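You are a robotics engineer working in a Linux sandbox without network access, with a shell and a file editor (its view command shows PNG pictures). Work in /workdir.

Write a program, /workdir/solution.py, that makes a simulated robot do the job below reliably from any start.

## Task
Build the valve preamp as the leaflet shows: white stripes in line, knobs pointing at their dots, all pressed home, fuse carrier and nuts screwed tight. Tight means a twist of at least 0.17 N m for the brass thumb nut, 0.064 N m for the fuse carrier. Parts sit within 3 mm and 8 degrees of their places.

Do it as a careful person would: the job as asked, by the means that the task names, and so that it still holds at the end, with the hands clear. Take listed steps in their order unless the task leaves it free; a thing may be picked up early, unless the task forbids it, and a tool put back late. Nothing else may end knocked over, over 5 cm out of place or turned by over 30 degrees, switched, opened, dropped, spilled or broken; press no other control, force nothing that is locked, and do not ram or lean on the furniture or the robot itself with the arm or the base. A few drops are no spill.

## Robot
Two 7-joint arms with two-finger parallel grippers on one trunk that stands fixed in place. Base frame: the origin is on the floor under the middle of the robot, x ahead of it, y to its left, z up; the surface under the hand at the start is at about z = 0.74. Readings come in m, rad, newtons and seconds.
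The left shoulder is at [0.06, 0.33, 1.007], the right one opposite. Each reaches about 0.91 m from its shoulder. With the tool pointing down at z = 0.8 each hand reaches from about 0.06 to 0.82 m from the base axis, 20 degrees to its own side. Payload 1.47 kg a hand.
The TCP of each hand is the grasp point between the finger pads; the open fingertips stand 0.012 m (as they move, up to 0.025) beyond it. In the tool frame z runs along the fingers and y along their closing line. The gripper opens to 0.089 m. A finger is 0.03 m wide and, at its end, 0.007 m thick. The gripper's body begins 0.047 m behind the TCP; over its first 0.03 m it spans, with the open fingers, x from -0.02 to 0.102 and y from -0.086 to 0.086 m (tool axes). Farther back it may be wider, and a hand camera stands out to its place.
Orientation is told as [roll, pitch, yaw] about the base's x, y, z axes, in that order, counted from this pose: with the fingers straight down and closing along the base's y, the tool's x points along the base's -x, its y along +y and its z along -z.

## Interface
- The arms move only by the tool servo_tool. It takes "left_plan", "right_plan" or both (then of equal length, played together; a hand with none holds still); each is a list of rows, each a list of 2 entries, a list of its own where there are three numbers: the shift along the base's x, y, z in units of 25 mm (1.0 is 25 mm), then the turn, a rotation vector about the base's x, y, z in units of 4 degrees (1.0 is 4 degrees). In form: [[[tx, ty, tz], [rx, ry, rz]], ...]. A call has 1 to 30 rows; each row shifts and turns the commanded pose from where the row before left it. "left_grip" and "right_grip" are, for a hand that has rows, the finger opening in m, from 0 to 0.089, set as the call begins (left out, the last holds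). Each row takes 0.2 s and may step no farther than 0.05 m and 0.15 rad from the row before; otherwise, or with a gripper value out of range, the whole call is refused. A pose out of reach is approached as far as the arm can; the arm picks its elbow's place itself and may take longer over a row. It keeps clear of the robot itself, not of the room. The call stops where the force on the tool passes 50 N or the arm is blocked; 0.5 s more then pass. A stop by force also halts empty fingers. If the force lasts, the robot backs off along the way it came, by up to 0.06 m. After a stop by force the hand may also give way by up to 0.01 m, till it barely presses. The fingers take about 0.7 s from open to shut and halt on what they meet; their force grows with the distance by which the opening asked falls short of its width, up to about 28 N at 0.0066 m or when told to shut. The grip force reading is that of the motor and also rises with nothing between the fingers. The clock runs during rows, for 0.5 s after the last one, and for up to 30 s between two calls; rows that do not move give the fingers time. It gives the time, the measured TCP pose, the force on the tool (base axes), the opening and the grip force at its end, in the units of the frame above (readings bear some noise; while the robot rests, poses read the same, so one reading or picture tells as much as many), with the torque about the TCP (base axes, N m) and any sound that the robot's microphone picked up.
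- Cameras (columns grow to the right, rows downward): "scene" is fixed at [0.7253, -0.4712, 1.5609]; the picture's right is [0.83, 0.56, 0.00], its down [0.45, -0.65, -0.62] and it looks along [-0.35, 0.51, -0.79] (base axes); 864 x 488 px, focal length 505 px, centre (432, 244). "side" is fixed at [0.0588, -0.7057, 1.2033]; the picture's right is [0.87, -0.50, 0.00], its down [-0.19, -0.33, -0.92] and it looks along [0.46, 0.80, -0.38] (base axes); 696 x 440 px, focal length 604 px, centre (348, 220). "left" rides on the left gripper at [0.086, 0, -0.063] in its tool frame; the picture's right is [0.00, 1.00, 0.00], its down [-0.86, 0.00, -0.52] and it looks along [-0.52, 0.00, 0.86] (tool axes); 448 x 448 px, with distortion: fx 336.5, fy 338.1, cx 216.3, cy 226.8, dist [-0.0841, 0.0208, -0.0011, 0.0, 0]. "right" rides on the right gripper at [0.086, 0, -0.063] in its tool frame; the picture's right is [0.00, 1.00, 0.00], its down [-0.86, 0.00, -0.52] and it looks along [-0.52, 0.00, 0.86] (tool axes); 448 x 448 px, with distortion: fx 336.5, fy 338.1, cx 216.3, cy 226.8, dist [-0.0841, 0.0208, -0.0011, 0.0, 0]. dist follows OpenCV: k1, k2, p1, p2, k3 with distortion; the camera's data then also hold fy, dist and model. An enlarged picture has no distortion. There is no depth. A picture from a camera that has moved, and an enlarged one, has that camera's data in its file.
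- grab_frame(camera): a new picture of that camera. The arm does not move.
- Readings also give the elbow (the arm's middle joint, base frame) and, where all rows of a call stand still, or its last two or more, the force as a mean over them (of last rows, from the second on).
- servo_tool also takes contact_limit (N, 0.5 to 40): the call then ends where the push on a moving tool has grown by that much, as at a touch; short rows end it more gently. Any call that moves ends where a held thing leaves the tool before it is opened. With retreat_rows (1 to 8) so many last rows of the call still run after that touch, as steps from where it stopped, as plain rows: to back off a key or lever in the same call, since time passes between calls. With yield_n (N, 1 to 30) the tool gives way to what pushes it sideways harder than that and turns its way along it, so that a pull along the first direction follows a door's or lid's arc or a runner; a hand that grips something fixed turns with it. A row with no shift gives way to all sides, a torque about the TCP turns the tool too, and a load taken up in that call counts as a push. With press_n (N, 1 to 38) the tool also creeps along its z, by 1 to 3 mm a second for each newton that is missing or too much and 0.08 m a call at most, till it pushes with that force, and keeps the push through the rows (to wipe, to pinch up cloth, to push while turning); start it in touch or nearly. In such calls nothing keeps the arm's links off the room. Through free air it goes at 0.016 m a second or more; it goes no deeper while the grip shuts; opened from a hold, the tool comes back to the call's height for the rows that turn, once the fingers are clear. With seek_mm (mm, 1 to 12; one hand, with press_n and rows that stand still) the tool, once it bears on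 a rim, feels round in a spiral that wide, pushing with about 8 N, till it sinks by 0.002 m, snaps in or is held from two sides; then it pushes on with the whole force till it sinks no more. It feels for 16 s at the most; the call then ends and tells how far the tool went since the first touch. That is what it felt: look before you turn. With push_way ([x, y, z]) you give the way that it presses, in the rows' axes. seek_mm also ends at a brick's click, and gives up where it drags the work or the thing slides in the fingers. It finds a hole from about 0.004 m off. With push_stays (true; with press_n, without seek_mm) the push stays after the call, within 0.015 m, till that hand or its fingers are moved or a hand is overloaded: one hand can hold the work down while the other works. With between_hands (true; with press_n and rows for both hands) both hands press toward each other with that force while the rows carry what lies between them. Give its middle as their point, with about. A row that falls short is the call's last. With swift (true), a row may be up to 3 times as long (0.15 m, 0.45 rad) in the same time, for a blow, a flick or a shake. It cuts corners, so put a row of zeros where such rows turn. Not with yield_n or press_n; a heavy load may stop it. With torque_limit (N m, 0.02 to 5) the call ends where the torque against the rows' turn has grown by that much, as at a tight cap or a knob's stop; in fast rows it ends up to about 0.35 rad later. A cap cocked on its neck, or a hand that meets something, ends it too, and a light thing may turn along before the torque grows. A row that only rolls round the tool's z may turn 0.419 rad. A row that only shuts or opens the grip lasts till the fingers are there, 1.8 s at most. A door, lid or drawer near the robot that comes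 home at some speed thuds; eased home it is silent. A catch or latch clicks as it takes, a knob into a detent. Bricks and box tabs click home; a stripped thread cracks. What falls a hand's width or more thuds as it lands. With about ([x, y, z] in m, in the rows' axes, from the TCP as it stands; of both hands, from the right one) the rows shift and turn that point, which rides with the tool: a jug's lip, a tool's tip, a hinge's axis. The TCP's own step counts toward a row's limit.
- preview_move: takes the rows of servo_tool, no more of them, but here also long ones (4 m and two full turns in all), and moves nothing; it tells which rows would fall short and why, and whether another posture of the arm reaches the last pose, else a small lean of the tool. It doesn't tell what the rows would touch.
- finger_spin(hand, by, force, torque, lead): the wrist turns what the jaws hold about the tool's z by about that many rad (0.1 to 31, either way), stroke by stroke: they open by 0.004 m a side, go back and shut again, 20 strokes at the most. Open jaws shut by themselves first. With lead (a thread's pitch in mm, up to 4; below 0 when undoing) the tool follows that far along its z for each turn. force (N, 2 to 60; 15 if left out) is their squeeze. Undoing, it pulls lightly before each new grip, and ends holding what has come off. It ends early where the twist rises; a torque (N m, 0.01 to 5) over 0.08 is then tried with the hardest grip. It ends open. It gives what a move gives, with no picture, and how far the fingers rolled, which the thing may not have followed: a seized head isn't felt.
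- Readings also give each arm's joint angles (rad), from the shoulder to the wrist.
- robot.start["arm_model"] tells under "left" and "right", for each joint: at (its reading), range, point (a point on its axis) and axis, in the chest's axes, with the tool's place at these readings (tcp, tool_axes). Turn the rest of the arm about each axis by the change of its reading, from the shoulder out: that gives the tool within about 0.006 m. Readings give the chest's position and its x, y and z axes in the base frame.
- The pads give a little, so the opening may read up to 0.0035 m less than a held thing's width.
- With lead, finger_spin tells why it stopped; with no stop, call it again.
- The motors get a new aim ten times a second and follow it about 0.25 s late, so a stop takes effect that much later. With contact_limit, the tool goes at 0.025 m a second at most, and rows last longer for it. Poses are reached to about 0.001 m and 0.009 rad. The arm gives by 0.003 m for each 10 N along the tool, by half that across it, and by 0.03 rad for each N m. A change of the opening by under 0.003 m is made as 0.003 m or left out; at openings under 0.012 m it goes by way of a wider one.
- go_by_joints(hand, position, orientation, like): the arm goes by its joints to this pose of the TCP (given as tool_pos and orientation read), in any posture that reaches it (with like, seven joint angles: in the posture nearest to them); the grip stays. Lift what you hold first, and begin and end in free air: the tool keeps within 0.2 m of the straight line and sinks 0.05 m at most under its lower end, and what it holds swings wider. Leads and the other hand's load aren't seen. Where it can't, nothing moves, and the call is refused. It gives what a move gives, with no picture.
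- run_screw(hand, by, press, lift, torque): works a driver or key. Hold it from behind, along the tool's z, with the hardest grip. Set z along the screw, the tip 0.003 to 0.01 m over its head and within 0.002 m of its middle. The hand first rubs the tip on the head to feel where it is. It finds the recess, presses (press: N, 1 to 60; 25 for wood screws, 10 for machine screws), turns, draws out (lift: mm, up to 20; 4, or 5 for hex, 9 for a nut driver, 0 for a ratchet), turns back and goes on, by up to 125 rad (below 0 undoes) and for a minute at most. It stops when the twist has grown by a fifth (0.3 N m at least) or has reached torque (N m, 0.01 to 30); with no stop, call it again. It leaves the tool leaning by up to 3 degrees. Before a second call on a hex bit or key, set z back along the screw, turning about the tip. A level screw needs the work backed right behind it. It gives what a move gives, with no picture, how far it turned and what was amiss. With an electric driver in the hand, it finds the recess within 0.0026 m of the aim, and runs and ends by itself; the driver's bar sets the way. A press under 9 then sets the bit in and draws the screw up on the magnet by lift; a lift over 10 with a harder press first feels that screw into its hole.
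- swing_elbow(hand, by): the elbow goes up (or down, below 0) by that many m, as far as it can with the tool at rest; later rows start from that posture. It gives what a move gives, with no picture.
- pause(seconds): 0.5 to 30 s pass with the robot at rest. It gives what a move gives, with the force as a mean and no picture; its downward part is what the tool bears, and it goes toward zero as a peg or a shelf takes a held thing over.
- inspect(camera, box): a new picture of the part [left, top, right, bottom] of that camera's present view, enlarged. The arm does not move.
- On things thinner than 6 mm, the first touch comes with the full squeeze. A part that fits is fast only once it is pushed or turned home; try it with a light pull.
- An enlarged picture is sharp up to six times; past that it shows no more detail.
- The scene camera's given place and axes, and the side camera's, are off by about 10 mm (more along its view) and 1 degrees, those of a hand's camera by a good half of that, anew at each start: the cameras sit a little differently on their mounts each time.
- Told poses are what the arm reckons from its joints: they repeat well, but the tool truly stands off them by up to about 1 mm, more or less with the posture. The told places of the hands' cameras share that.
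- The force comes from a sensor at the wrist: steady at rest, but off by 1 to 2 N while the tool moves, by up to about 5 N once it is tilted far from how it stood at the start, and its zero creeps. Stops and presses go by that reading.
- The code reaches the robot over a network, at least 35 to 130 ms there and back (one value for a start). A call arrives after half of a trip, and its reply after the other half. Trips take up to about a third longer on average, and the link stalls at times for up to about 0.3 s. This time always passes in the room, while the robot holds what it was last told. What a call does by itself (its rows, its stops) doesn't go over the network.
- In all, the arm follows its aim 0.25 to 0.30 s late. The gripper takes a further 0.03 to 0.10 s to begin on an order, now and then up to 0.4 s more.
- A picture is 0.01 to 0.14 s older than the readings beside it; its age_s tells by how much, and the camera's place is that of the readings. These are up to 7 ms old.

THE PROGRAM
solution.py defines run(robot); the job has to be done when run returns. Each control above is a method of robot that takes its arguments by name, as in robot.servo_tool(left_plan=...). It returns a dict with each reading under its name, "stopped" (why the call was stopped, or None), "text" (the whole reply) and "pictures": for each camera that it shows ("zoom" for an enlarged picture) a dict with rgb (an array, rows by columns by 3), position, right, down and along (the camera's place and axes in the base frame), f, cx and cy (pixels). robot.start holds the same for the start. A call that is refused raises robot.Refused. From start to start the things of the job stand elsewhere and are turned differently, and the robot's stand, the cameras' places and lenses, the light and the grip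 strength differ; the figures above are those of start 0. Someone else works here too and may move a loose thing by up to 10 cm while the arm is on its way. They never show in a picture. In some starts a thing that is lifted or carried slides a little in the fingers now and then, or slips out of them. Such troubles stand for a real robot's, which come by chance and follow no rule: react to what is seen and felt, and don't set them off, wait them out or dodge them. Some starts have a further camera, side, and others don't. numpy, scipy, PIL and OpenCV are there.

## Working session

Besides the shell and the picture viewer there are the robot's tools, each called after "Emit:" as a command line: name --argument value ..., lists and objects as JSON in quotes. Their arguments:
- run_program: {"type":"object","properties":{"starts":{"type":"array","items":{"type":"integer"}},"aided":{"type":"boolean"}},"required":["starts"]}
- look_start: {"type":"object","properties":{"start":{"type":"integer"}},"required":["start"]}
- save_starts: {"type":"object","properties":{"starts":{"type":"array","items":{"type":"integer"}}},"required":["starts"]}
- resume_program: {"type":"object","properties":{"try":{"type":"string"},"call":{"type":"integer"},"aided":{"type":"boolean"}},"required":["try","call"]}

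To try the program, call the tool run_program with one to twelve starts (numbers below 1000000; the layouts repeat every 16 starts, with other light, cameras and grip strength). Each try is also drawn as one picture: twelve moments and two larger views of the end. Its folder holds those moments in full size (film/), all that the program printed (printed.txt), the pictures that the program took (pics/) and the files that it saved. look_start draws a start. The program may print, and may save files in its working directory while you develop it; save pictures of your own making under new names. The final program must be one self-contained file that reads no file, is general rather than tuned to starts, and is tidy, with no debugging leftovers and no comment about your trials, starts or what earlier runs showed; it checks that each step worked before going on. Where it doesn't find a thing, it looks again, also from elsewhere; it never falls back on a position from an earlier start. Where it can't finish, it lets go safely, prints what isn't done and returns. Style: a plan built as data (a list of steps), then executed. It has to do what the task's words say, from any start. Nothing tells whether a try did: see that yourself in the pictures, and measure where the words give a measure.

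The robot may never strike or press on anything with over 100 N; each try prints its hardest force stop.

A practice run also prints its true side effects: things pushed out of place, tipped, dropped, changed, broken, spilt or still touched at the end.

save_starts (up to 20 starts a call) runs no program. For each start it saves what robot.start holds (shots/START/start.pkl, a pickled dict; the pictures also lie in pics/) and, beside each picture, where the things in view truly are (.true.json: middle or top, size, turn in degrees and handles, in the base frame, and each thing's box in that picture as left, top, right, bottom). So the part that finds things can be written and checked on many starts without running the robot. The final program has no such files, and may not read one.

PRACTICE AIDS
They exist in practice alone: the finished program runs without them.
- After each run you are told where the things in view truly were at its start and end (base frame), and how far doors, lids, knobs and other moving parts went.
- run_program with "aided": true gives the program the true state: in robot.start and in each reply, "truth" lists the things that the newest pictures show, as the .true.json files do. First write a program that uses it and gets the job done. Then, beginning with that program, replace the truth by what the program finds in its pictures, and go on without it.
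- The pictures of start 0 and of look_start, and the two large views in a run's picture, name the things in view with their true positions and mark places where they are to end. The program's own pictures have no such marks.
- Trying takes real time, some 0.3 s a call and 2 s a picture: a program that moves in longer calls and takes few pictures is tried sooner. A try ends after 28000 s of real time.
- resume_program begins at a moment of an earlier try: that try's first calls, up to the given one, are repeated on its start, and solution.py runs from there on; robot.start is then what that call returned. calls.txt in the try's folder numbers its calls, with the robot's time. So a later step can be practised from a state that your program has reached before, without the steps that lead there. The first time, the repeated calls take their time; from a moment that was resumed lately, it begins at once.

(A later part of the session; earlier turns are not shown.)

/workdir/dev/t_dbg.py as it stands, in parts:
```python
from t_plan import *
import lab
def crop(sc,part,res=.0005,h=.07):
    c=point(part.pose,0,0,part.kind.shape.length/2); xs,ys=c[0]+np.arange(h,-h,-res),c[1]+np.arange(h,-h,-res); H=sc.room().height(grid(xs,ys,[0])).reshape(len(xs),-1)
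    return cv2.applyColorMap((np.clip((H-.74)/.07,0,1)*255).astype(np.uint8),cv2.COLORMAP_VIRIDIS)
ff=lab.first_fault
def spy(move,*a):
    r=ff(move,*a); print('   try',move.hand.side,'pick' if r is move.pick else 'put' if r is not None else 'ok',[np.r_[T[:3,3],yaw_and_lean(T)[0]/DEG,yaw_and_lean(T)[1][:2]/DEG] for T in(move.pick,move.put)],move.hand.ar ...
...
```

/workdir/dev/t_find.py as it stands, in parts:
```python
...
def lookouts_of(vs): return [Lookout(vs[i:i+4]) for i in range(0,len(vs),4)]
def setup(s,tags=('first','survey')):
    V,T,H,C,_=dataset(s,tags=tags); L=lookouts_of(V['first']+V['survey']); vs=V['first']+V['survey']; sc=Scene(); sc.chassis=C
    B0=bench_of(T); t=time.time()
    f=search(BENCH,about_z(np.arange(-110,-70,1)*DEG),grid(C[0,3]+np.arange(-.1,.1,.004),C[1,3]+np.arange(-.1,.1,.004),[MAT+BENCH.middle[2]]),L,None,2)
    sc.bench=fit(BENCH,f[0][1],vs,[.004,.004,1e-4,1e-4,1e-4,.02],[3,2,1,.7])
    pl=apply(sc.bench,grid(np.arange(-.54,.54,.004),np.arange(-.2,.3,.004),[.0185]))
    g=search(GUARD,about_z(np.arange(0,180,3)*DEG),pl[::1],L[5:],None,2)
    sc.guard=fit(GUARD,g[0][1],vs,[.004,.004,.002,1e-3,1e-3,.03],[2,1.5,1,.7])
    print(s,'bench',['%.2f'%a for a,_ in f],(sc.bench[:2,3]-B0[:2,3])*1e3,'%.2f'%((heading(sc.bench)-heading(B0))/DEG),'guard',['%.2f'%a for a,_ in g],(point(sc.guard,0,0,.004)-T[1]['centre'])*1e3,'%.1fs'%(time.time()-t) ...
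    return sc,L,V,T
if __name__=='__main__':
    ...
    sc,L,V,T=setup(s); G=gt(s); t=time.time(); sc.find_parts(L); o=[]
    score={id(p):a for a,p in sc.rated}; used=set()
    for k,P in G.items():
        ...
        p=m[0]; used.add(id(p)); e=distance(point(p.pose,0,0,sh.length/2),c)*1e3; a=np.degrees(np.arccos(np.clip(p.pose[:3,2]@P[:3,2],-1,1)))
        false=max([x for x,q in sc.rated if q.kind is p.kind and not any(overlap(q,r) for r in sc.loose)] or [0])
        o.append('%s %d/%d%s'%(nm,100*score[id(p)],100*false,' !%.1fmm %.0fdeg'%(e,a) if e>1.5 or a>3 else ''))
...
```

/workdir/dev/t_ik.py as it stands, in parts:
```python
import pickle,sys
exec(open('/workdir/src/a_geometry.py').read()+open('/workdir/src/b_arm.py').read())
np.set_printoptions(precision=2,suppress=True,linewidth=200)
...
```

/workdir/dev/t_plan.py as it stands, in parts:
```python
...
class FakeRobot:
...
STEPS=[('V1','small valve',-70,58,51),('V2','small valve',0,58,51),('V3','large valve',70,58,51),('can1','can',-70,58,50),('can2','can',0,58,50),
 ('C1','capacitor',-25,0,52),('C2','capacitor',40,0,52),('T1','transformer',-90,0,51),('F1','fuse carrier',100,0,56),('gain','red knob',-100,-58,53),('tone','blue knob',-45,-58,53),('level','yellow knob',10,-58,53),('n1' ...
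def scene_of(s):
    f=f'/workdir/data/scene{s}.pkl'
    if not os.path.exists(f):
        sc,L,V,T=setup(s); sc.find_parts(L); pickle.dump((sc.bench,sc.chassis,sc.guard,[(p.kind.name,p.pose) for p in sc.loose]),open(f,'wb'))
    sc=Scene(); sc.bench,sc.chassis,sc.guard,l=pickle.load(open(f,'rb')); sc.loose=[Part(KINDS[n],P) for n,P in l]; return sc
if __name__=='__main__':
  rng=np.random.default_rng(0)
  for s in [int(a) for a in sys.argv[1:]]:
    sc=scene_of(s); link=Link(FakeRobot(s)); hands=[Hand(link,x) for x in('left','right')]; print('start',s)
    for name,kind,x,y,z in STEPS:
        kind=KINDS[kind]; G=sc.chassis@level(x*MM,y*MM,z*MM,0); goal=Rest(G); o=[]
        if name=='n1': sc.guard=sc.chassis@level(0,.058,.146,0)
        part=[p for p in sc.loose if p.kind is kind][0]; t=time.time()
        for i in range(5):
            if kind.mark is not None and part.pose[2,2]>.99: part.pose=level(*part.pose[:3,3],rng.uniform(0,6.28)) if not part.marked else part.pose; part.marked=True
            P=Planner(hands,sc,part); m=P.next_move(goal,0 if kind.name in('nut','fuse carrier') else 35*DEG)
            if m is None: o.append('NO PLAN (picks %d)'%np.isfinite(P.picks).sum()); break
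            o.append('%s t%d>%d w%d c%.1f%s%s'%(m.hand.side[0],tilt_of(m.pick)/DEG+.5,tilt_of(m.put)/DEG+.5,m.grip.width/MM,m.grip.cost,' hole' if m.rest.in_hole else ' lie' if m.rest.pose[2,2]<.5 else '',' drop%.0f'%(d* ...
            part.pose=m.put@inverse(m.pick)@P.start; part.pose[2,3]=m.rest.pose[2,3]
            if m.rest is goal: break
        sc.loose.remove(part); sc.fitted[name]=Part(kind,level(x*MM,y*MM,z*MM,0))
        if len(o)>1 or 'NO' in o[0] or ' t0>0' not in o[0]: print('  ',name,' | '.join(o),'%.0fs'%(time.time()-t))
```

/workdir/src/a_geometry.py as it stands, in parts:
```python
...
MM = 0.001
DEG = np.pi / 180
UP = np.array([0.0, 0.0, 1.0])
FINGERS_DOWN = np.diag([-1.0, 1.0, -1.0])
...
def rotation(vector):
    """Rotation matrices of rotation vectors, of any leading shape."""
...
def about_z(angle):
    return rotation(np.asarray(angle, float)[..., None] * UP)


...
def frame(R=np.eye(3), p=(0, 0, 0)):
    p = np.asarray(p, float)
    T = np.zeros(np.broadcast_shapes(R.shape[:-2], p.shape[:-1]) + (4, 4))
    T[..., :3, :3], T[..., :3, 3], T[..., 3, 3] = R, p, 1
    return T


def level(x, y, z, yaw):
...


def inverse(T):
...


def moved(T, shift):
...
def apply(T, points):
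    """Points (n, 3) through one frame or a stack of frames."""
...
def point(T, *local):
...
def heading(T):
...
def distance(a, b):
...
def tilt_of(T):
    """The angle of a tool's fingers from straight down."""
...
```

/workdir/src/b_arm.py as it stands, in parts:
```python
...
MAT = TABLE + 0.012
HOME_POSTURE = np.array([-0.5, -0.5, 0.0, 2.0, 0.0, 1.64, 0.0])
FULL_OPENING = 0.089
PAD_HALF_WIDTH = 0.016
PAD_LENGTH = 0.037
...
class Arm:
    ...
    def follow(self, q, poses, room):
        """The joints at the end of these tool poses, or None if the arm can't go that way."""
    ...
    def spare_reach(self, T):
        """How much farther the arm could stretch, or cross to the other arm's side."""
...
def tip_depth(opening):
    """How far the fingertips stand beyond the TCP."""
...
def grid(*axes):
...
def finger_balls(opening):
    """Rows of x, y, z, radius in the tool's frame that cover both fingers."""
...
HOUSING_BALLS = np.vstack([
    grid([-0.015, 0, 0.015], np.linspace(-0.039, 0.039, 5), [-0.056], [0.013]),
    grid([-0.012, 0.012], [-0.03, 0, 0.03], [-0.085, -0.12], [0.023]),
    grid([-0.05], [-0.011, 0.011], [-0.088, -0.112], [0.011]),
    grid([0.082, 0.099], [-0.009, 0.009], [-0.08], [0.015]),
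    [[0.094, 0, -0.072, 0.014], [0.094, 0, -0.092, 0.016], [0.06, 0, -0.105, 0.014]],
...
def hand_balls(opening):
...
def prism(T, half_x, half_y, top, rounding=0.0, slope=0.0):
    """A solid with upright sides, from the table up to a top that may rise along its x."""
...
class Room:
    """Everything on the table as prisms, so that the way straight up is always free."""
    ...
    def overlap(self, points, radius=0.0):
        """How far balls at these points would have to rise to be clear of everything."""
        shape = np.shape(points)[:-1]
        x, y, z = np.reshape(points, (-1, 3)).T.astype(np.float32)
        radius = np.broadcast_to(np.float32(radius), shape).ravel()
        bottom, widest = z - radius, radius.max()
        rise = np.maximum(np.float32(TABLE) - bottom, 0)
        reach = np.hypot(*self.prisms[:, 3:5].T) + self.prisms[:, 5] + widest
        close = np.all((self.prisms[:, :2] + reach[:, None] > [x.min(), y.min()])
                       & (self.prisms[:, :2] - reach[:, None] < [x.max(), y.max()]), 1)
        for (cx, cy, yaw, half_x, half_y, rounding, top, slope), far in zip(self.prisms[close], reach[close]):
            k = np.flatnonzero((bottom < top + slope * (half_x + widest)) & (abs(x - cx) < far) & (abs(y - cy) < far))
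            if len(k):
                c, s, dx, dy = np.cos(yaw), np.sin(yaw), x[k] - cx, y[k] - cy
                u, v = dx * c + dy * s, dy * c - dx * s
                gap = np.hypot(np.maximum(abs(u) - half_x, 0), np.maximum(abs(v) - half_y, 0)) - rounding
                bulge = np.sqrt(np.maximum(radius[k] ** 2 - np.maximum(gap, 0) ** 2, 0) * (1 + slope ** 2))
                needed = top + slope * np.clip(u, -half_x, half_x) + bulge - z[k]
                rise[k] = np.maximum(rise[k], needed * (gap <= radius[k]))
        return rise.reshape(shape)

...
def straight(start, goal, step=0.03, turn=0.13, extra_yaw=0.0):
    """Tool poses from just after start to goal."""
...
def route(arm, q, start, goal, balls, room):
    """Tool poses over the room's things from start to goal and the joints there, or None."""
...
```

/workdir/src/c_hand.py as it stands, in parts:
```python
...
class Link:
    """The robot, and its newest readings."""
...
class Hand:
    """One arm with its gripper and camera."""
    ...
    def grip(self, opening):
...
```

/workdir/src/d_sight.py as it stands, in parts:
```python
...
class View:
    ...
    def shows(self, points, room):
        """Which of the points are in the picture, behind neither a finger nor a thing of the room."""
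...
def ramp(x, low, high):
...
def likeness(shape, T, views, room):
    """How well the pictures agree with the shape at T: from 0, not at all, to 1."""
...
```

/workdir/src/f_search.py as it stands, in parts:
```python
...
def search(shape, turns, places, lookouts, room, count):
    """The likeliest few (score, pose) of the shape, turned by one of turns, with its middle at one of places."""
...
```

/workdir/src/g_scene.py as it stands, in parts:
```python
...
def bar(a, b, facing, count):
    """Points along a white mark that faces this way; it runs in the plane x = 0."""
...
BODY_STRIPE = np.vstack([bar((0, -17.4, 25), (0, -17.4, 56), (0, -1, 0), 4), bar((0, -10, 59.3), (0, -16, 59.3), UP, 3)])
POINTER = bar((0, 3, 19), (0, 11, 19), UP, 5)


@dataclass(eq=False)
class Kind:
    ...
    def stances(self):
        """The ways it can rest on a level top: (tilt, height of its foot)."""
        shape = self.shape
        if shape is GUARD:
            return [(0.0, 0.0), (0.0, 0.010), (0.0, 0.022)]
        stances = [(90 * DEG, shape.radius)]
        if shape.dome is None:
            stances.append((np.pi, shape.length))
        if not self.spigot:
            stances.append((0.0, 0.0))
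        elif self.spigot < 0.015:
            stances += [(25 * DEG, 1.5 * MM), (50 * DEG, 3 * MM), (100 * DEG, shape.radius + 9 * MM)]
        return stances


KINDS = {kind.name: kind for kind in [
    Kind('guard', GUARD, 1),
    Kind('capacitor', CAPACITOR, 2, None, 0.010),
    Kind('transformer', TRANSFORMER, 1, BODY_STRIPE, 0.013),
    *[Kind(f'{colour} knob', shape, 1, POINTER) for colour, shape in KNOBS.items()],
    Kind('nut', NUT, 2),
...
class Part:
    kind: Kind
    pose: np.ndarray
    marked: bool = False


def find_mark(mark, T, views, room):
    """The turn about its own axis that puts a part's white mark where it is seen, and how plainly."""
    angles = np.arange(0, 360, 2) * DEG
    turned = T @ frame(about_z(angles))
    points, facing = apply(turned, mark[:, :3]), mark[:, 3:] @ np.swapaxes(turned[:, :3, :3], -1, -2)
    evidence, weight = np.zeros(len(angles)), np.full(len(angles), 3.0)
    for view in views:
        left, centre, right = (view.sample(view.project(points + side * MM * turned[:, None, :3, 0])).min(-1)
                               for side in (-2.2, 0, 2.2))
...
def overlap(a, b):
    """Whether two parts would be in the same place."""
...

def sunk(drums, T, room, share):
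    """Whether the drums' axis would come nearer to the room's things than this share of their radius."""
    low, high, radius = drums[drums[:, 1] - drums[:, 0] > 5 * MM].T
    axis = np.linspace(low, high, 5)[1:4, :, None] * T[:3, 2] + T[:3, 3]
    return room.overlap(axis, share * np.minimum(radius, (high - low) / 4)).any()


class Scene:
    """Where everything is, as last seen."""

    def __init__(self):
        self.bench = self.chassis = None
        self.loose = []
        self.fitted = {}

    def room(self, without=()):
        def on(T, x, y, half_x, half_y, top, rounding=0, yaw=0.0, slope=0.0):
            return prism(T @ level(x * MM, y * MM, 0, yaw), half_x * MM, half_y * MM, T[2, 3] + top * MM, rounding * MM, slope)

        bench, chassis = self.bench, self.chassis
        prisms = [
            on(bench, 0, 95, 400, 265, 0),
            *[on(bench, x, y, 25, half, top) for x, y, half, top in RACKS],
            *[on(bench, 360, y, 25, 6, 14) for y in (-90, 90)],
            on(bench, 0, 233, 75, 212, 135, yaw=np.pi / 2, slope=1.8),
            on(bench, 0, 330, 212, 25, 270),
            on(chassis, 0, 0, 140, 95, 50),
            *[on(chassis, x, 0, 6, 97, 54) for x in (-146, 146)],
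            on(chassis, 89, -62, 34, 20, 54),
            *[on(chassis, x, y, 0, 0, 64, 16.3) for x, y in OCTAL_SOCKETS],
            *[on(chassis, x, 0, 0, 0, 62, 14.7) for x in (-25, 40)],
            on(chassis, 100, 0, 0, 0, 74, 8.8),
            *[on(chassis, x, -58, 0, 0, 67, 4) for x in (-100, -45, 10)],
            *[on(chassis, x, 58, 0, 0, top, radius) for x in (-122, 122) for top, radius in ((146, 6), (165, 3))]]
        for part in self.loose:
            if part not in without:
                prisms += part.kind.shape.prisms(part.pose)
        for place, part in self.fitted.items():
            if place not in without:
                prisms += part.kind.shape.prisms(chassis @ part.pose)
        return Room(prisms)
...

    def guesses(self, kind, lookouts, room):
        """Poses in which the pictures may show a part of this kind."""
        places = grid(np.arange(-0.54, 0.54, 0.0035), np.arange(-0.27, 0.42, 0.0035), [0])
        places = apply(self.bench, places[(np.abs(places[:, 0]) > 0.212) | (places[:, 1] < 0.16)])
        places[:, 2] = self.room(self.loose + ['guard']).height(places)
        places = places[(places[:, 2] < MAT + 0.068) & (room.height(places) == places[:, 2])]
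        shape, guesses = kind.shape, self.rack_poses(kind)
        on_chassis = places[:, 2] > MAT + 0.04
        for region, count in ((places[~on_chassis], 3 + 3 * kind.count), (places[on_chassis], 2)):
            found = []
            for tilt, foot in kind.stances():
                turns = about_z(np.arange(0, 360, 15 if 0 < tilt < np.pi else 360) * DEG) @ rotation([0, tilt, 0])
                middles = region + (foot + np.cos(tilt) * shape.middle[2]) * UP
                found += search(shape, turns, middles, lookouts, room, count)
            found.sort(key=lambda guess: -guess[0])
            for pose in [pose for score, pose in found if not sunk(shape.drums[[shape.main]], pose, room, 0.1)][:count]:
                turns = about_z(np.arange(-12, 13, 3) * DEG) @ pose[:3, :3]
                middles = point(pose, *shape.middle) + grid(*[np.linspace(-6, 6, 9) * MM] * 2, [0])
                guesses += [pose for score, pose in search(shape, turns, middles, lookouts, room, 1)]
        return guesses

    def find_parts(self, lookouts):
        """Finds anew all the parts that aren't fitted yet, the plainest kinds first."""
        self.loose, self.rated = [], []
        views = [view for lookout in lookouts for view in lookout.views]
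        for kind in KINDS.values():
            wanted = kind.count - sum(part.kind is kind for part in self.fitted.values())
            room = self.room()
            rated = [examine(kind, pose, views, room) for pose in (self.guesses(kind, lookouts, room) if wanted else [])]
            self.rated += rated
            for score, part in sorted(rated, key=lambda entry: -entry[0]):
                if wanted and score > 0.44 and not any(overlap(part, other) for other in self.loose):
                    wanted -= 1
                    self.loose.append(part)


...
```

```bash
cd /workdir; python - <<'E'
s=open('src/g_scene.py').read()
a=s.index('def sunk(')
s=s[:a]+'''def sunk(drums, T, room, share):
    """Whether the drums' axis would come nearer to the room's things than this share of their radius."""
    low, high, radius = drums[drums[:, 1] - drums[:, 0] > 5 * MM].T
    axis = np.linspace(low, high, 5)[1:4, :, None] * T[:3, 2] + T[:3, 3]
    return room.overlap(axis, share * np.minimum(radius, (high - low) / 4)).any()


def can_rest(part, room):
    if part.kind.shape is GUARD:
        return True
    drums = part.kind.shape.drums
    return not sunk(drums[1:] if part.kind.spigot and part.upright else drums, part.pose, room, 0.2)


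def search_near(shape, T, lookouts, room, shift, turn):
    """The likeliest pose within this shift of T, and within this turn about the vertical, as a list."""
    turns = about_z(np.arange(-turn, turn + DEG, 3 * DEG)) @ T[:3, :3]
    middles = point(T, *shape.middle) + grid(*[np.arange(-shift, shift + MM, 1.5 * MM)] * 2, [0])
    return [pose for score, pose in search(shape, turns, middles, lookouts, room, 1)]


def examine(kind, T, views, room, spreads=(2, 1.4, 1, 0.7)):
    """Fits a part to the pictures, starting from T; gives its likeness and the part."""
    shape = kind.shape
    views = [view for view in views if view.shows(apply(T, shape.skin[::3]), None).any()]
    if not views:
        return 0.0, Part(kind, T)
    tilting = 0.01 if abs(T[2, 2]) > 0.995 else 0.08
    T = fit(shape, T, views, [3 * MM, 3 * MM, MM, tilting, tilting, 0.1], spreads, room)
    poses = [T] if kind.spigot or T[2, 2] > 0.9 else [T, T @ frame(rotation([np.pi, 0, 0]), shape.length * UP)]
    rated = []
    for pose in poses:
        score = likeness(shape, pose, views, room)
        if shape is NUT or kind.mark is POINTER:
            pointer = ramp(find_mark(POINTER, pose, views, room)[1], 0.02, 0.06)
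            score += 0.1 * pointer * (1 if kind.mark is POINTER else -1)
        rated.append((score, Part(kind, pose)))
    return max(rated, key=lambda entry: entry[0])


class Scene:
    """Where everything is, as last seen; the poses of fitted parts are in the chassis's frame."""

    def __init__(self):
        self.bench = self.chassis = None
        self.loose, self.fitted = [], []

    def room(self, without=None):
        def on(T, x, y, half_x, half_y, top, rounding=0, yaw=0.0, slope=0.0):
            return prism(T @ level(x * MM, y * MM, 0, yaw), half_x * MM, half_y * MM, MAT + top * MM, rounding * MM, slope)

        bench, chassis = self.bench, self.chassis
        prisms = [
            on(bench, 0, 95, 400, 265, 0),
            *[on(bench, x, y, 25, half, top) for x, y, half, top in RACKS],
            *[on(bench, 360, y, 25, 6, 14) for y in (-90, 90)],
            on(bench, 0, 233, 75, 212, 135, yaw=np.pi / 2, slope=1.8),
            on(bench, 0, 330, 212, 25, 270),
            on(chassis, 0, 0, 140, 95, 50),
            *[on(chassis, x, 0, 6, 97, 54) for x in (-146, 146)],
            on(chassis, 89, -62, 34, 20, 54),
            *[on(chassis, x, y, 0, 0, 64, 16.3) for x, y in OCTAL_SOCKETS],
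            *[on(chassis, x, 0, 0, 0, 62, 14.7) for x in (-25, 40)],
            on(chassis, 100, 0, 0, 0, 74, 8.8),
            *[on(chassis, x, -58, 0, 0, 67, 4) for x in (-100, -45, 10)],
            *[on(chassis, x, 58, 0, 0, top, radius) for x in (-122, 122) for top, radius in ((146, 6), (165, 3))]]
        for base, parts in ((np.eye(4), self.loose), (chassis, self.fitted)):
            prisms += [solid for part in parts if part is not without for solid in part.kind.shape.prisms(base @ part.pose)]
        return Room(prisms)

    def rack_poses(self, kind):
        """Where a part of this kind would stand in each hole of the racks that takes it."""
        return [self.bench @ frame(p=np.array(hole) * MM - kind.spigot * UP)
                for hole in RACK_HOLES if 0 < kind.spigot < hole[2] * MM]

    def guesses(self, kind, lookouts, room):
        """Poses in which the pictures may show a part of this kind."""
        shape, guesses = kind.shape, self.rack_poses(kind)
        places = grid(np.arange(-0.56, 0.56, 0.0035), np.arange(-0.29, 0.42, 0.0035), [0])
        places = apply(self.bench, places[(np.abs(places[:, 0]) > 0.212) | (places[:, 1] < 0.16)])
        places[:, 2] = self.bare.height(places)
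        places = places[(places[:, 2] < MAT + 0.068) & (room.height(places) == places[:, 2])]
        on_chassis = places[:, 2] > MAT + 0.04
        for region, count in ((places[~on_chassis], 3 + 3 * kind.count), (places[on_chassis], 2)):
            found = []
            for tilt, foot in kind.stances():
                turns = about_z(np.arange(0, 360, 15 if 0 < tilt < np.pi else 360) * DEG) @ rotation([0, tilt, 0])
                found += search(shape, turns, region + (foot + np.cos(tilt) * shape.middle[2]) * UP, lookouts, room, count)
            found.sort(key=lambda guess: -guess[0])
            for pose in [pose for score, pose in found if not sunk(shape.drums[[shape.main]], pose, room, 0.1)][:count]:
                guesses += search_near(shape, pose, lookouts, room, 6 * MM, 12 * DEG)
        return guesses

    def guard_guesses(self, lookouts):
        """Poses in which the pictures may show the guard: near its rests first, then anywhere."""
        turns = about_z(np.arange(0, 180, 3) * DEG)
        for left, height in ((0.28, 0.010), (-0.5, 0.010), (-0.5, 0.0), (-0.5, -0.012), (-0.5, 0.024)):
            places = apply(self.bench, grid(np.arange(left, 0.5, 0.004), np.arange(-0.2, 0.2, 0.004), [height]))
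            for score, pose in search(GUARD, turns, places + GUARD.middle, lookouts, None, 1):
                yield pose

    def find_parts(self, lookouts):
        """Finds anew all the parts that aren't fitted yet, the plainest kinds first."""
        self.loose = []
        self.bare = self.room()
        views = [view for lookout in lookouts for view in lookout.views]
        for kind in KINDS.values():
            wanted = kind.count - sum(part.kind is kind for part in self.fitted)
            if not wanted:
                continue
            room = self.room()
            if kind.shape is GUARD:
                rated = (examine(kind, pose, views, room) for pose in self.guard_guesses(lookouts))
            else:
                rated = sorted((examine(kind, pose, views, room) for pose in self.guesses(kind, lookouts, room)),
                               key=lambda entry: -entry[0])
            for score, part in rated:
                if score > LIKELY and can_rest(part, room) and not any(overlap(part, other) for other in self.loose):
                    self.loose.append(part)
                    wanted -= 1
                    if not wanted:
                        break
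'''
s=s.replace('''    marked: bool = False

''','''    marked: bool = False

    @property
    def upright(self):
        return self.pose[2, 2] > 0.997

    @property
    def middle(self):
        return point(self.pose, 0, 0, self.kind.shape.length / 2)

''')
s=s.replace('''        shape = self.shape
        if shape is GUARD:
            return [(0.0, 0.0), (0.0, 0.010), (0.0, 0.022)]
''','''        shape = self.shape
''')
s=s.replace("POINTER = bar((0, 3, 19), (0, 11, 19), UP, 5)\n","POINTER = bar((0, 3, 19), (0, 11, 19), UP, 5)\nLIKELY = 0.44\n")
s=s.replace("self.bare.height(places)","bare.height(places)").replace("def guesses(self, kind, lookouts, room):","def guesses(self, kind, lookouts, bare, room):").replace("self.bare = self.room()","bare = self.room()").replace("self.guesses(kind, lookouts, room)","self.guesses(kind, lookouts, bare, room)")
open('src/g_scene.py','w').write(s)
E
cat > src/h_plan.py <<'E'


# ---------------------------------------------------------------- choosing grips and moves

TURNS = 24
SPINS = frame(about_z(np.arange(TURNS) * 2 * np.pi / TURNS))
SPIN_SUMS = (np.arange(TURNS)[:, None] + np.arange(TURNS)) % TURNS
FINGER_PLAY = 3.5 * MM
LEAST_GAP = 1.5 * MM
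LEAST_SPARE_REACH = 0.012
MOST_TILT = 68 * DEG
MOVE_COST = 5.0
HOVER = 0.035


@dataclass
class Grip:
    """The tool's frame in the part's, how wide the part is there, and how poor a hold that is."""
    frame: np.ndarray
    width: float
    cost: float

    @property
    def opening(self):
        return min(self.width + 2 * FINGER_PLAY, FULL_OPENING)

    @property
    def balls(self):
        """The open hand, then the four corners of the fingertips as they are when shut on the part."""
        corners = grid([-PAD_HALF_WIDTH, PAD_HALF_WIDTH], [-self.width / 2, self.width / 2], [tip_depth(self.width)], [0])
        return np.vstack([finger_balls(self.opening), HOUSING_BALLS + [0, 0, 0, 3 * MM], corners])


def grip_at(R, tips, width, cost):
    return Grip(frame(R, np.array(tips) - tip_depth(width) * R[:, 2]), width, cost)


def slanted(slant):
    return rotation([0, -slant, 0]) @ FINGERS_DOWN


def side_grip(shape, slant, past, height):
    """A grip across a turned part with the fingers slanted from its axis, and the middle of their tips
    this far past the axis and this high up it; None if the pads would hold too little of it."""
    R, tips = slanted(slant), [past, 0, height]
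    z = np.arange(0, shape.length, 0.5 * MM)
    radius = np.max([r * ((z >= low) & (z <= high)) for low, high, r in shape.drums], 0)
    across, _, along = ((z[:, None] * UP - tips) @ R).T
    inset = np.minimum(PAD_HALF_WIDTH - np.abs(across), np.minimum(-along, PAD_LENGTH + along))
    widest = np.max(radius * (inset > -2 * MM))
    held = (inset > 1.5 * MM) & (radius > widest - 0.3 * MM)
    if widest < 0.009 or held.sum() < 10:
        return None
    lever = abs(z[held].mean() - shape.length / 2) * abs(np.sin(slant))
    return grip_at(R, tips, 2 * widest, 0.012 / np.ptp(z[held]) + 0.005 / inset[held].max() + lever / 0.04)


def grips_on(shape):
    """Grips across a part at all slants, and from end to end, also with the pads off to one side."""
    if shape is GUARD:
        return [grip_at(slanted(slant), [along, 0, corner + PAD_HALF_WIDTH * abs(np.sin(slant))], 2 * shape.radius,
                        abs(along) / 0.03 + corner / 0.005 + 2)
                for slant in np.array([0, -15, 15, -30, 30]) * DEG
                for along in np.arange(-2, 3) * 0.04 for corner in np.array([-6, -2.5, 2]) * MM]
    low = shape.drums[shape.drums[:, 2] > 0.009, 0].min()
    heights = np.linspace(low + 2.5 * MM, shape.length - 2.5 * MM, 7)
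    depths = np.linspace(3.5 * MM, shape.radius - 2 * MM, 3)
    deeper = shape.radius + np.array([1, 4] if shape.length < 0.04 else []) * MM
    asides = np.array([0, -6, 6, -11, 11]) * MM
    grips = []
    for slant in np.array([0, 15, 30, 38, 45, 52, 60, 72, 90, 108, 122, 135, 150, 165, 180]) * DEG:
        pasts = np.r_[depths, deeper] - PAD_HALF_WIDTH * abs(np.cos(slant)) if np.sin(slant) > 0.4 else asides
        for sign in ((1, -1) if np.sin(slant) > 0.01 else (1,)):
            grips += [side_grip(shape, sign * slant, sign * past, height) for past in pasts for height in heights]
    spans = [(0.0, depth, 3 + 0.008 / depth) for depth in depths]
    if low > 0.005 and shape.dome is None:
        spans.append((low, -shape.drums[0, 2] - LEAST_GAP, 7))
    for start, depth, cost in spans:
        if shape.length - start < FULL_OPENING - 0.005:
            grips += [grip_at(np.array([[0, sign, 0], [0, 0, sign], [1, 0, 0]], float).T,
                              [depth, aside, (start + shape.length) / 2], shape.length - start, cost + abs(aside) / 0.01)
                      for sign in (1, -1) for aside in asides]
    return [grip for grip in grips if grip]


@dataclass(eq=False)
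class Rest:
    """A pose in which a part may be left, from what height it may be let go, and how poor a choice it is."""
    pose: np.ndarray
    drop: float = 0.0
    in_hole: bool = False
    cost: float = 0.0


@dataclass
class Move:
    """One hand takes a part at the tool pose pick and lets it go at the tool pose put."""
    hand: Hand
    part: Part
    grip: Grip
    rest: Rest
    pick: np.ndarray
    put: np.ndarray

    @property
    def load(self):
        return np.pad(apply(inverse(self.grip.frame), self.part.kind.shape.skin), ((0, 0), (0, 1)))


def squared(part):
    """The part's pose as it rests; unless its mark is known, turned about its axis so that its y is level."""
    T, middle = part.pose, part.kind.shape.middle
    tilt = np.arccos(np.clip(T[2, 2], -1, 1))
    if np.sin(tilt) < 0.08:
        R = about_z(heading(T)) @ rotation([0, np.pi * (tilt > 1), 0])
    else:
        R = about_z(np.arctan2(T[1, 2], T[0, 2])) @ rotation([0, tilt, 0])
    return frame(R, point(T, *middle) - R @ middle)


def free_spots(bench, room, count):
    """The roomiest places on the mat, each with the radius that is free round it."""
    step = 0.005
    xs, ys = np.arange(-0.405, 0.41, step), np.arange(-0.175, 0.365, step)
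    places = apply(bench, grid(xs, ys, [0]))
    free = np.abs(room.height(places) - MAT) < MM
    space = ndimage.distance_transform_edt(free.reshape(len(xs), -1)).ravel() * step - step / 2
    merit, spots = np.minimum(space, 0.06) - 0.1 * ramp(places[:, 0], 0.55, 1.0), []
    for _ in range(count):
        k = merit.argmax()
        spots.append((places[k], space[k]))
        merit[distance(places, places[k]) < 0.09] = -1
    return spots


def upright_rests(kind, scene, room):
    """Free holes of the racks, or free spots of the mat, where a part of this kind stands."""
    radius = kind.shape.radius
    if kind.spigot:
        return [Rest(pose, kind.spigot - 7 * MM, True) for pose in scene.rack_poses(kind)
                if not room.overlap(point(pose, 0, 0, kind.spigot + radius + 0.004), radius + 0.003)]
    return [Rest(level(*place, heading(scene.bench)), 4 * MM, cost=0.02 / space)
            for place, space in free_spots(scene.bench, room, 8) if space > radius + 0.008]


def lying_rests(kind, scene, room):
    shape, rests = kind.shape, []
    for place, space in free_spots(scene.bench, room, 6):
        for yaw in heading(scene.bench) + np.arange(8) * np.pi / 4:
            R = about_z(yaw) @ rotation([0, np.pi / 2, 0])
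            pose = frame(R, place + shape.radius * UP - shape.length / 2 * R[:, 2])
            axis = apply(pose, np.linspace(0.2, 0.8, 4)[:, None] * shape.length * UP)
            if not room.overlap(axis + 0.012 * UP, shape.radius + 0.011).any():
                rests.append(Rest(pose, 6 * MM, cost=0.04 / space))
    return rests


class Planner:
    """Finds the first of the fewest and safest moves that bring a part to a goal.

    Its tables hold a cost for each hand, each grip and each of TURNS turns of that grip round the part.
    """

    def __init__(self, hands, scene, part):
        self.hands, self.scene, self.part = hands, scene, part
        self.room = scene.room(without=part)
        self.grips = grips_on(part.kind.shape)
        self.frames = SPINS @ np.array([grip.frame for grip in self.grips])[:, None]
        self.balls = np.array([grip.balls for grip in self.grips], np.float32)
        self.grip_costs = np.array([grip.cost for grip in self.grips])[:, None] + MOVE_COST
        self.turns = np.arange(TURNS) % (TURNS // 2 if part.kind.shape is GUARD else 1) == 0
        self.start = squared(part)
        self.picks = self.table(Rest(self.start))[0]

    def table(self, rest, allowed=True):
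        """The cost of holding the part at this rest, and how far above it the part must be let go."""
        T = rest.pose @ self.frames
        tilt = tilt_of(T)
        reach = np.array([np.minimum(*(hand.arm.spare_reach(moved(T, rise * UP)) for rise in (0, HOVER + 0.02)))
                          for hand in self.hands])
        g, k = np.nonzero(allowed & self.turns & (tilt < MOST_TILT) & (reach.max(0) > LEAST_SPARE_REACH))
        costs, drops = np.full(tilt.shape, np.inf), np.zeros(tilt.shape)
        if len(g):
            points, radii = apply(T[g, k].astype(np.float32), self.balls[g, :, :3]), self.balls[g, :, 3]
            fits = ~Room(self.part.kind.shape.prisms(rest.pose)).overlap(points[:, :-4], radii[:, :-4]).any(1)
            g, k, points, radii = g[fits], k[fits], points[fits], radii[fits]
            drops[g, k] = self.room.overlap(points, radii + LEAST_GAP).max(1)
            fits = drops[g, k] <= rest.drop
            g, k, points, radii = g[fits], k[fits], points[fits], radii[fits]
            costs[g, k] = 0.5 * (tilt[g, k] / 0.8) ** 2 + drops[g, k] / (4 * MM)
            for gap in (3.5 * MM, 8 * MM):
                costs[g, k] += ramp(self.room.overlap(points, radii + gap).max(1) - drops[g, k], 0, 2 * gap)
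        costs = costs + 2 * ramp(reach, 0.06, 0.01) + 0.3 * ramp(reach, 0.2, 0)
        return np.where(reach > LEAST_SPARE_REACH, costs, np.inf), drops

    def next_move(self, goal):
        """The move to make now, or None. The last move is made from an upright rest, with the hand nearly upright."""
        kind, slants = self.part.kind, tilt_of(self.frames)
        table, drops = self.table(goal, slants < 31 * DEG)
        right_way = np.arange(TURNS) == 0 if self.part.marked else self.turns
        options = [(goal, table + 8 * slants, drops, np.where(right_way, 0, np.inf))]
        move = self.choose(options) if self.part.upright else None
        tables = []
        for more_rests in (upright_rests, lying_rests):
            if move is None and options and kind.shape is not GUARD and np.isfinite(self.picks).any():
                onward = np.min([(table[..., SPIN_SUMS] + left).min(-1) for _, table, _, left in options], 0)
                onward = onward + self.grip_costs
                useful = np.isfinite(onward).any((0, 2)) | np.isfinite(self.picks).any((0, 2)) | (more_rests is upright_rests)
                tables += [(rest, *self.table(rest, useful[:, None])) for rest in more_rests(kind, self.scene, self.room)]
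                options = [(rest, table, drops, (table[..., SPIN_SUMS] + onward[:, :, None]).min((0, 1, 3))
                            + rest.cost + 1.5 * distance([self.start[:3, 3], goal.pose[:3, 3]], rest.pose[:3, 3]).sum())
                           for rest, table, drops in tables]
                move = self.choose(options)
        return move

    def move_aside(self, away_from):
        """A move that takes the part out of the way of another, or None."""
        for more_rests in (upright_rests, lying_rests):
            move = self.choose([(rest, *self.table(rest, np.isfinite(self.picks).any((0, 2))[:, None]), np.full(TURNS, rest.cost))
                                for rest in more_rests(self.part.kind, self.scene, self.room)
                                if distance(rest.pose[:2, 3], away_from.middle[:2]) > 0.1])
            if move:
                return move
        return None

    def choose(self, options):
        """The cheapest move that the arm can really make to one of these options:
        (rest, its table, its drops, the cost that is left for each turn of the part there)."""
        h, g, k = np.nonzero(np.isfinite(self.picks))
        first = (self.picks + self.grip_costs)[h, g, k, None]
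        totals = np.array([first + table[h[:, None], g[:, None], SPIN_SUMS[k]] + left for _, table, _, left in options])
        order = np.flatnonzero(np.isfinite(totals))
        refused = {hand: np.zeros((0, 4, 4)) for hand in self.hands}
        for index in order[totals.ravel()[order].argsort()[:20000]]:
            option, n, turn = np.unravel_index(index, totals.shape)
            rest, _, drops, _ = options[option]
            hand, spin = self.hands[h[n]], SPIN_SUMS[k[n], turn]
            move = Move(hand, self.part, self.grips[g[n]], rest, self.start @ self.frames[g[n], k[n]],
                        moved(rest.pose @ self.frames[g[n], spin], drops[g[n], spin] * UP))
            if not any(alike(pose, refused[hand]).any() for pose in (move.pick, move.put)):
                fault = self.first_fault(move)
                if fault is None:
                    return move
                refused[hand] = np.concatenate([refused[hand], fault[None]])
                if sum(map(len, refused.values())) > 60:
                    break
        return None

    def first_fault(self, move):
        """The first of a move's two poses that the arm has no way to, or None."""
        arm, balls = move.hand.arm, hand_balls(move.grip.opening)
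        there = route(arm, HOME_POSTURE, move.hand.home, moved(move.pick, HOVER * UP), balls, self.scene.room())
        joints = there and arm.follow(there[1], straight(there[0][-1], move.pick), self.room)
        if joints is None:
            return move.pick
        return None if route(arm, joints, move.pick, move.put, np.vstack([balls, move.load]), self.room) else move.put


def alike(T, others):
    return (distance(T[:3, 3], others[:, :3, 3]) < 0.05) & (np.abs(others - T)[:, :3, :3].max((1, 2)) < 0.17)
E
python - <<'E'
s=open('/workdir/src/b_arm.py').read()
s=s.replace('''        shape = np.shape(points)[:-1]
        x, y, z''','''        shape = np.shape(points)[:-1]
        if not np.size(points):
            return np.zeros(shape)
        x, y, z''')
open('/workdir/src/b_arm.py','w').write(s)
s=open('/workdir/dev/t_find.py').read()
a=s.index('    pl=apply(sc.bench'); b=s.index('    return sc,L,V,T')
s=s[:a]+s[b:]
s=s.replace("score={id(p):a for a,p in sc.rated}; used=set()","score={id(p):a for a,p in RATED}; used=set()").replace("in sc.rated if","in RATED if")
s=s.replace("def setup(","import lab\nRATED=[]; _ex=lab.examine\ndef _spy(*a,**k):\n    r=_ex(*a,**k); RATED.append(r); return r\nlab.examine=_spy\ndef setup(")
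open('/workdir/dev/t_find.py','w').write(s)
s=open('/workdir/dev/t_plan.py').read()
a=s.index('def scene_of')
s=s[:a].replace(",('n1'",",('guard','guard',0,58,146),('n1'")+'''def scene_of(s):
    f=f'/workdir/data/scene{s}.pkl'
    if not os.path.exists(f):
        sc,L,V,T=setup(s); sc.find_parts(L); pickle.dump((sc.bench,sc.chassis,[(p.kind.name,p.pose) for p in sc.loose]),open(f,'wb'))
    sc=Scene(); sc.bench,sc.chassis,l=pickle.load(open(f,'rb')); sc.loose=[Part(KINDS[n],P) for n,P in l]; return sc
def text(m):
    return '%s t%d>%d w%d c%.1f%s%s'%(m.hand.side[0],tilt_of(m.pick)/DEG+.5,tilt_of(m.put)/DEG+.5,m.grip.width/MM,m.grip.cost,' hole' if m.rest.in_hole else ' lie' if m.rest.pose[2,2]<.5 else '',' drop%.0f'%(d*1e3) if (d:=(m.put@inverse(m.grip.frame))[2,3]-m.rest.pose[2,3])>1e-4 else '')
def do(m):
    m.part.pose=m.put@inverse(m.pick)@squared(m.part); m.part.pose[2,3]=m.rest.pose[2,3]
if __name__=='__main__':
  rng=np.random.default_rng(0)
  for s in [int(a) for a in sys.argv[1:]]:
    sc=scene_of(s); link=Link(FakeRobot(s)); hands=[Hand(link,x) for x in('left','right')]; print('start',s,len(sc.loose))
    for name,kind,x,y,z in STEPS:
        kind=KINDS[kind]; G=sc.chassis@level(x*MM,y*MM,z*MM,0); goal=Rest(G); o=[]
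        part=sorted([p for p in sc.loose if p.kind is kind],key=lambda p:not p.upright)[0]; t=time.time()
        for i in range(6):
            if kind.mark is not None and part.upright: part.pose=level(*part.pose[:3,3],rng.uniform(0,6.28)) if not part.marked else part.pose; part.marked=True
            P=Planner(hands,sc,part); m=P.next_move(goal)
            if m is None:
                for q in sorted([q for q in sc.loose if q is not part and q.kind.shape is not GUARD and distance(q.middle,part.middle)<.1],key=lambda q:distance(q.middle,part.middle)):
                    m=Planner(hands,sc,q).move_aside(part)
                    if m: o.append('aside '+q.kind.name); break
            if m is None: o.append('NO PLAN (picks %d)'%np.isfinite(P.picks).sum()); break
            o.append(text(m)); do(m)
            if m.rest is goal: break
        sc.loose.remove(part); sc.fitted.append(Part(kind,level(x*MM,y*MM,z*MM,0)))
        if len(o)>1 or 'NO' in o[0] or ' t0>0' not in o[0]: print('  ',name,' | '.join(o),'%.0fs'%(time.time()-t),flush=True)
'''
open('/workdir/dev/t_plan.py','w').write(s)
E
rm -f data/scene*.pkl; cd dev;  export OMP_NUM_THREADS=1 OPENBLAS_NUM_THREADS=1; (time python t_plan.py 19 16 17 20 22 23 > ../v/p1.txt 2>&1) & python t_plan.py 26 21 24 25 27 28 > ../v/p2.txt 2>&1; wait; cat ../v/p1.txt ../v/p2.txt
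```

```text
start 19 15
   V2 l t30>15 w73 c6.4 lie | l t45>45 w27 c1.2 hole | l t0>0 w27 c0.9 4s
   V3 l t15>15 w32 c0.8 1s
   can1 l t29>60 w37 c1.4 | l t0>0 w37 c0.7 3s
   can2 l t44>45 w37 c0.9 | l t15>15 w37 c0.9 3s
   C1 r t15>15 w30 c0.9 1s
   T1 l t0>0 w34 c1.2 lie | l t60>30 w34 c1.7 hole | l t0>0 w34 c0.7 7s
   F1 r t0>0 w16 c8.1 lie | r t60>30 w19 c3.0 hole drop5 | r t0>0 w19 c1.6 5s
   guard r t30>30 w40 c2.1 0s
   n2 l t30>30 w25 c2.8 1s
start 16 15
   can1 l t59>30 w37 c1.4 | l t0>0 w37 c0.7 3s
   can2 l t0>0 w37 c1.2 lie | l t52>38 w37 c0.8 | l t0>0 w37 c0.7 7s
   T1 l t29>60 w34 c1.1 hole | l t0>0 w34 c0.7 4s
   F1 l t0>0 w37 c5.6 lie | l t0>0 w19 c1.9 lie | l t0>0 w19 c1.9 lie | l t0>0 w19 c1.9 lie | l t0>0 w19 c1.9 lie | l t0>0 w19 c1.9 lie 33s
start 17 15
   V2 l t52>45 w27 c1.2 hole | l t0>0 w27 c0.7 2s
   can1 l t1>0 w37 c0.9 lie | l t52>38 w37 c0.8 | l t0>0 w37 c0.7 7s
   can2 l t29>60 w37 c1.4 | l t0>0 w37 c0.7 3s
   T1 l t36>52 w34 c2.0 hole | l t0>0 w34 c0.7 4s
   F1 r t1>0 w37 c4.5 lie | r t60>30 w19 c3.0 hole drop5 | r t0>0 w19 c1.6 6s
start 20 15
   can1 l t37>52 w37 c1.5 | l t0>0 w37 c0.7 3s
   can2 l t59>30 w37 c1.4 | l t0>0 w37 c0.7 3s
   T1 r t29>60 w34 c1.1 hole | r t0>0 w34 c0.7 3s
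   F1 r t52>38 w19 c2.7 hole drop9 | r t0>0 w19 c1.6 2s
start 22 15
   can1 l t52>38 w37 c0.8 | l t0>0 w37 c0.7 3s
   can2 l t52>38 w37 c0.8 | l t0>0 w37 c0.7 3s
   T1 r t33>60 w34 c1.8 hole | r t0>0 w34 c0.7 5s
start 23 15
   V2 l t5>30 w27 c1.8 hole | l t0>0 w27 c0.7 2s
   can1 l t1>0 w37 c1.6 lie | l t45>45 w37 c0.9 | l t0>0 w37 c0.7 6s
   can2 l t29>60 w37 c1.4 | l t0>0 w37 c0.7 3s
   T1 l t30>60 w34 c1.1 hole | l t0>0 w34 c0.7 3s
   gain r t54>30 w25 c2.8 drop2 | l t0>0 w25 c1.6 4s
   guard r t15>15 w40 c0.8 0s
start 26 15
   V1 l t36>60 w27 c1.8 hole | l t0>0 w27 c0.7 2s
   V2 l t48>45 w27 c2.0 hole | l t0>0 w27 c0.7 2s
   can1 l t37>52 w37 c1.8 | l t0>0 w37 c0.7 3s
   can2 l t0>0 w37 c0.9 lie | l t60>30 w37 c1.4 | l t0>0 w37 c0.7 7s
   T1 l t30>60 w34 c1.1 hole | l t0>0 w34 c0.7 4s
   F1 NO PLAN (picks 176) 3s
start 21 15
   V2 l t10>15 w27 c1.2 hole | r t0>0 w27 c0.7 2s
   can1 l t51>38 w37 c0.8 | r t0>0 w37 c0.7 3s
   can2 l t51>38 w37 c0.8 | r t0>0 w37 c0.7 4s
   T1 r t47>45 w34 c1.7 hole drop3 | l t0>0 w34 c0.7 3s
   F1 r t1>0 w19 c1.9 lie | r t60>30 w19 c3.0 hole drop5 | r t0>0 w19 c1.6 8s
start 24 15
   V1 l t2>0 w73 c3.9 lie | l t45>45 w27 c1.2 hole | l t0>0 w27 c0.7 4s
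   V2 l t2>0 w73 c3.9 lie | l t45>45 w27 c1.2 hole | l t0>0 w27 c0.7 4s
   can1 l t58>30 w37 c1.4 | l t0>0 w37 c0.7 3s
   can2 l t0>0 w37 c0.9 lie | l t60>30 w37 c1.4 | l t0>0 w37 c0.7 7s
   T1 l t58>30 w34 c1.7 hole | l t0>0 w34 c0.7 4s
   F1 r t15>0 w37 c5.6 lie | r t52>38 w19 c2.7 hole drop9 | r t0>0 w19 c1.6 6s
   n2 l t15>15 w25 c2.4 1s
start 25 15
   V1 l t28>18 w31 c1.9 lie | l t45>45 w27 c1.2 hole | l t0>0 w27 c0.7 4s
   V2 NO PLAN (picks 0) 0s
   can1 l t29>60 w37 c1.4 | l t0>0 w37 c0.7 3s
   can2 l t1>0 w37 c1.2 lie | l t45>45 w37 c0.9 | r t0>0 w37 c0.7 7s
   T1 l t60>30 w34 c1.1 hole | l t0>0 w34 c0.7 3s
   F1 r t38>52 w19 c2.7 hole drop12 | r t0>0 w19 c1.6 2s
   n2 l t15>15 w25 c2.0 1s
start 27 15
   V2 aside large valve | l t0>0 w32 c0.7 hole | l t15>0 w73 c4.5 lie | l t45>45 w27 c1.2 hole | l t15>15 w27 c0.9 4s
   can1 l t29>60 w37 c0.9 | l t0>0 w37 c0.7 3s
   can2 l t44>45 w37 c1.6 | r t0>0 w37 c0.7 3s
   T1 l t29>60 w34 c1.1 hole | l t0>0 w34 c0.7 3s
   F1 r t1>0 w37 c4.7 lie | r t60>30 w19 c3.0 hole drop5 | r t0>0 w19 c1.6 6s
   n2 r t15>15 w25 c2.4 1s
start 28 15
   V2 l t43>52 w27 c1.9 hole | l t0>0 w27 c0.7 2s
   can1 l t30>60 w37 c1.4 | l t0>0 w37 c0.7 3s
   can2 l t58>30 w37 c1.4 | l t0>0 w37 c0.7 3s
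   T1 l t39>52 w34 c1.8 hole | l t0>0 w34 c0.7 5s
   F1 l t60>30 w19 c3.0 hole drop5 | r t0>0 w19 c1.6 4s
real	6m52.343s
user	6m44.116s
sys	0m0.922s
```

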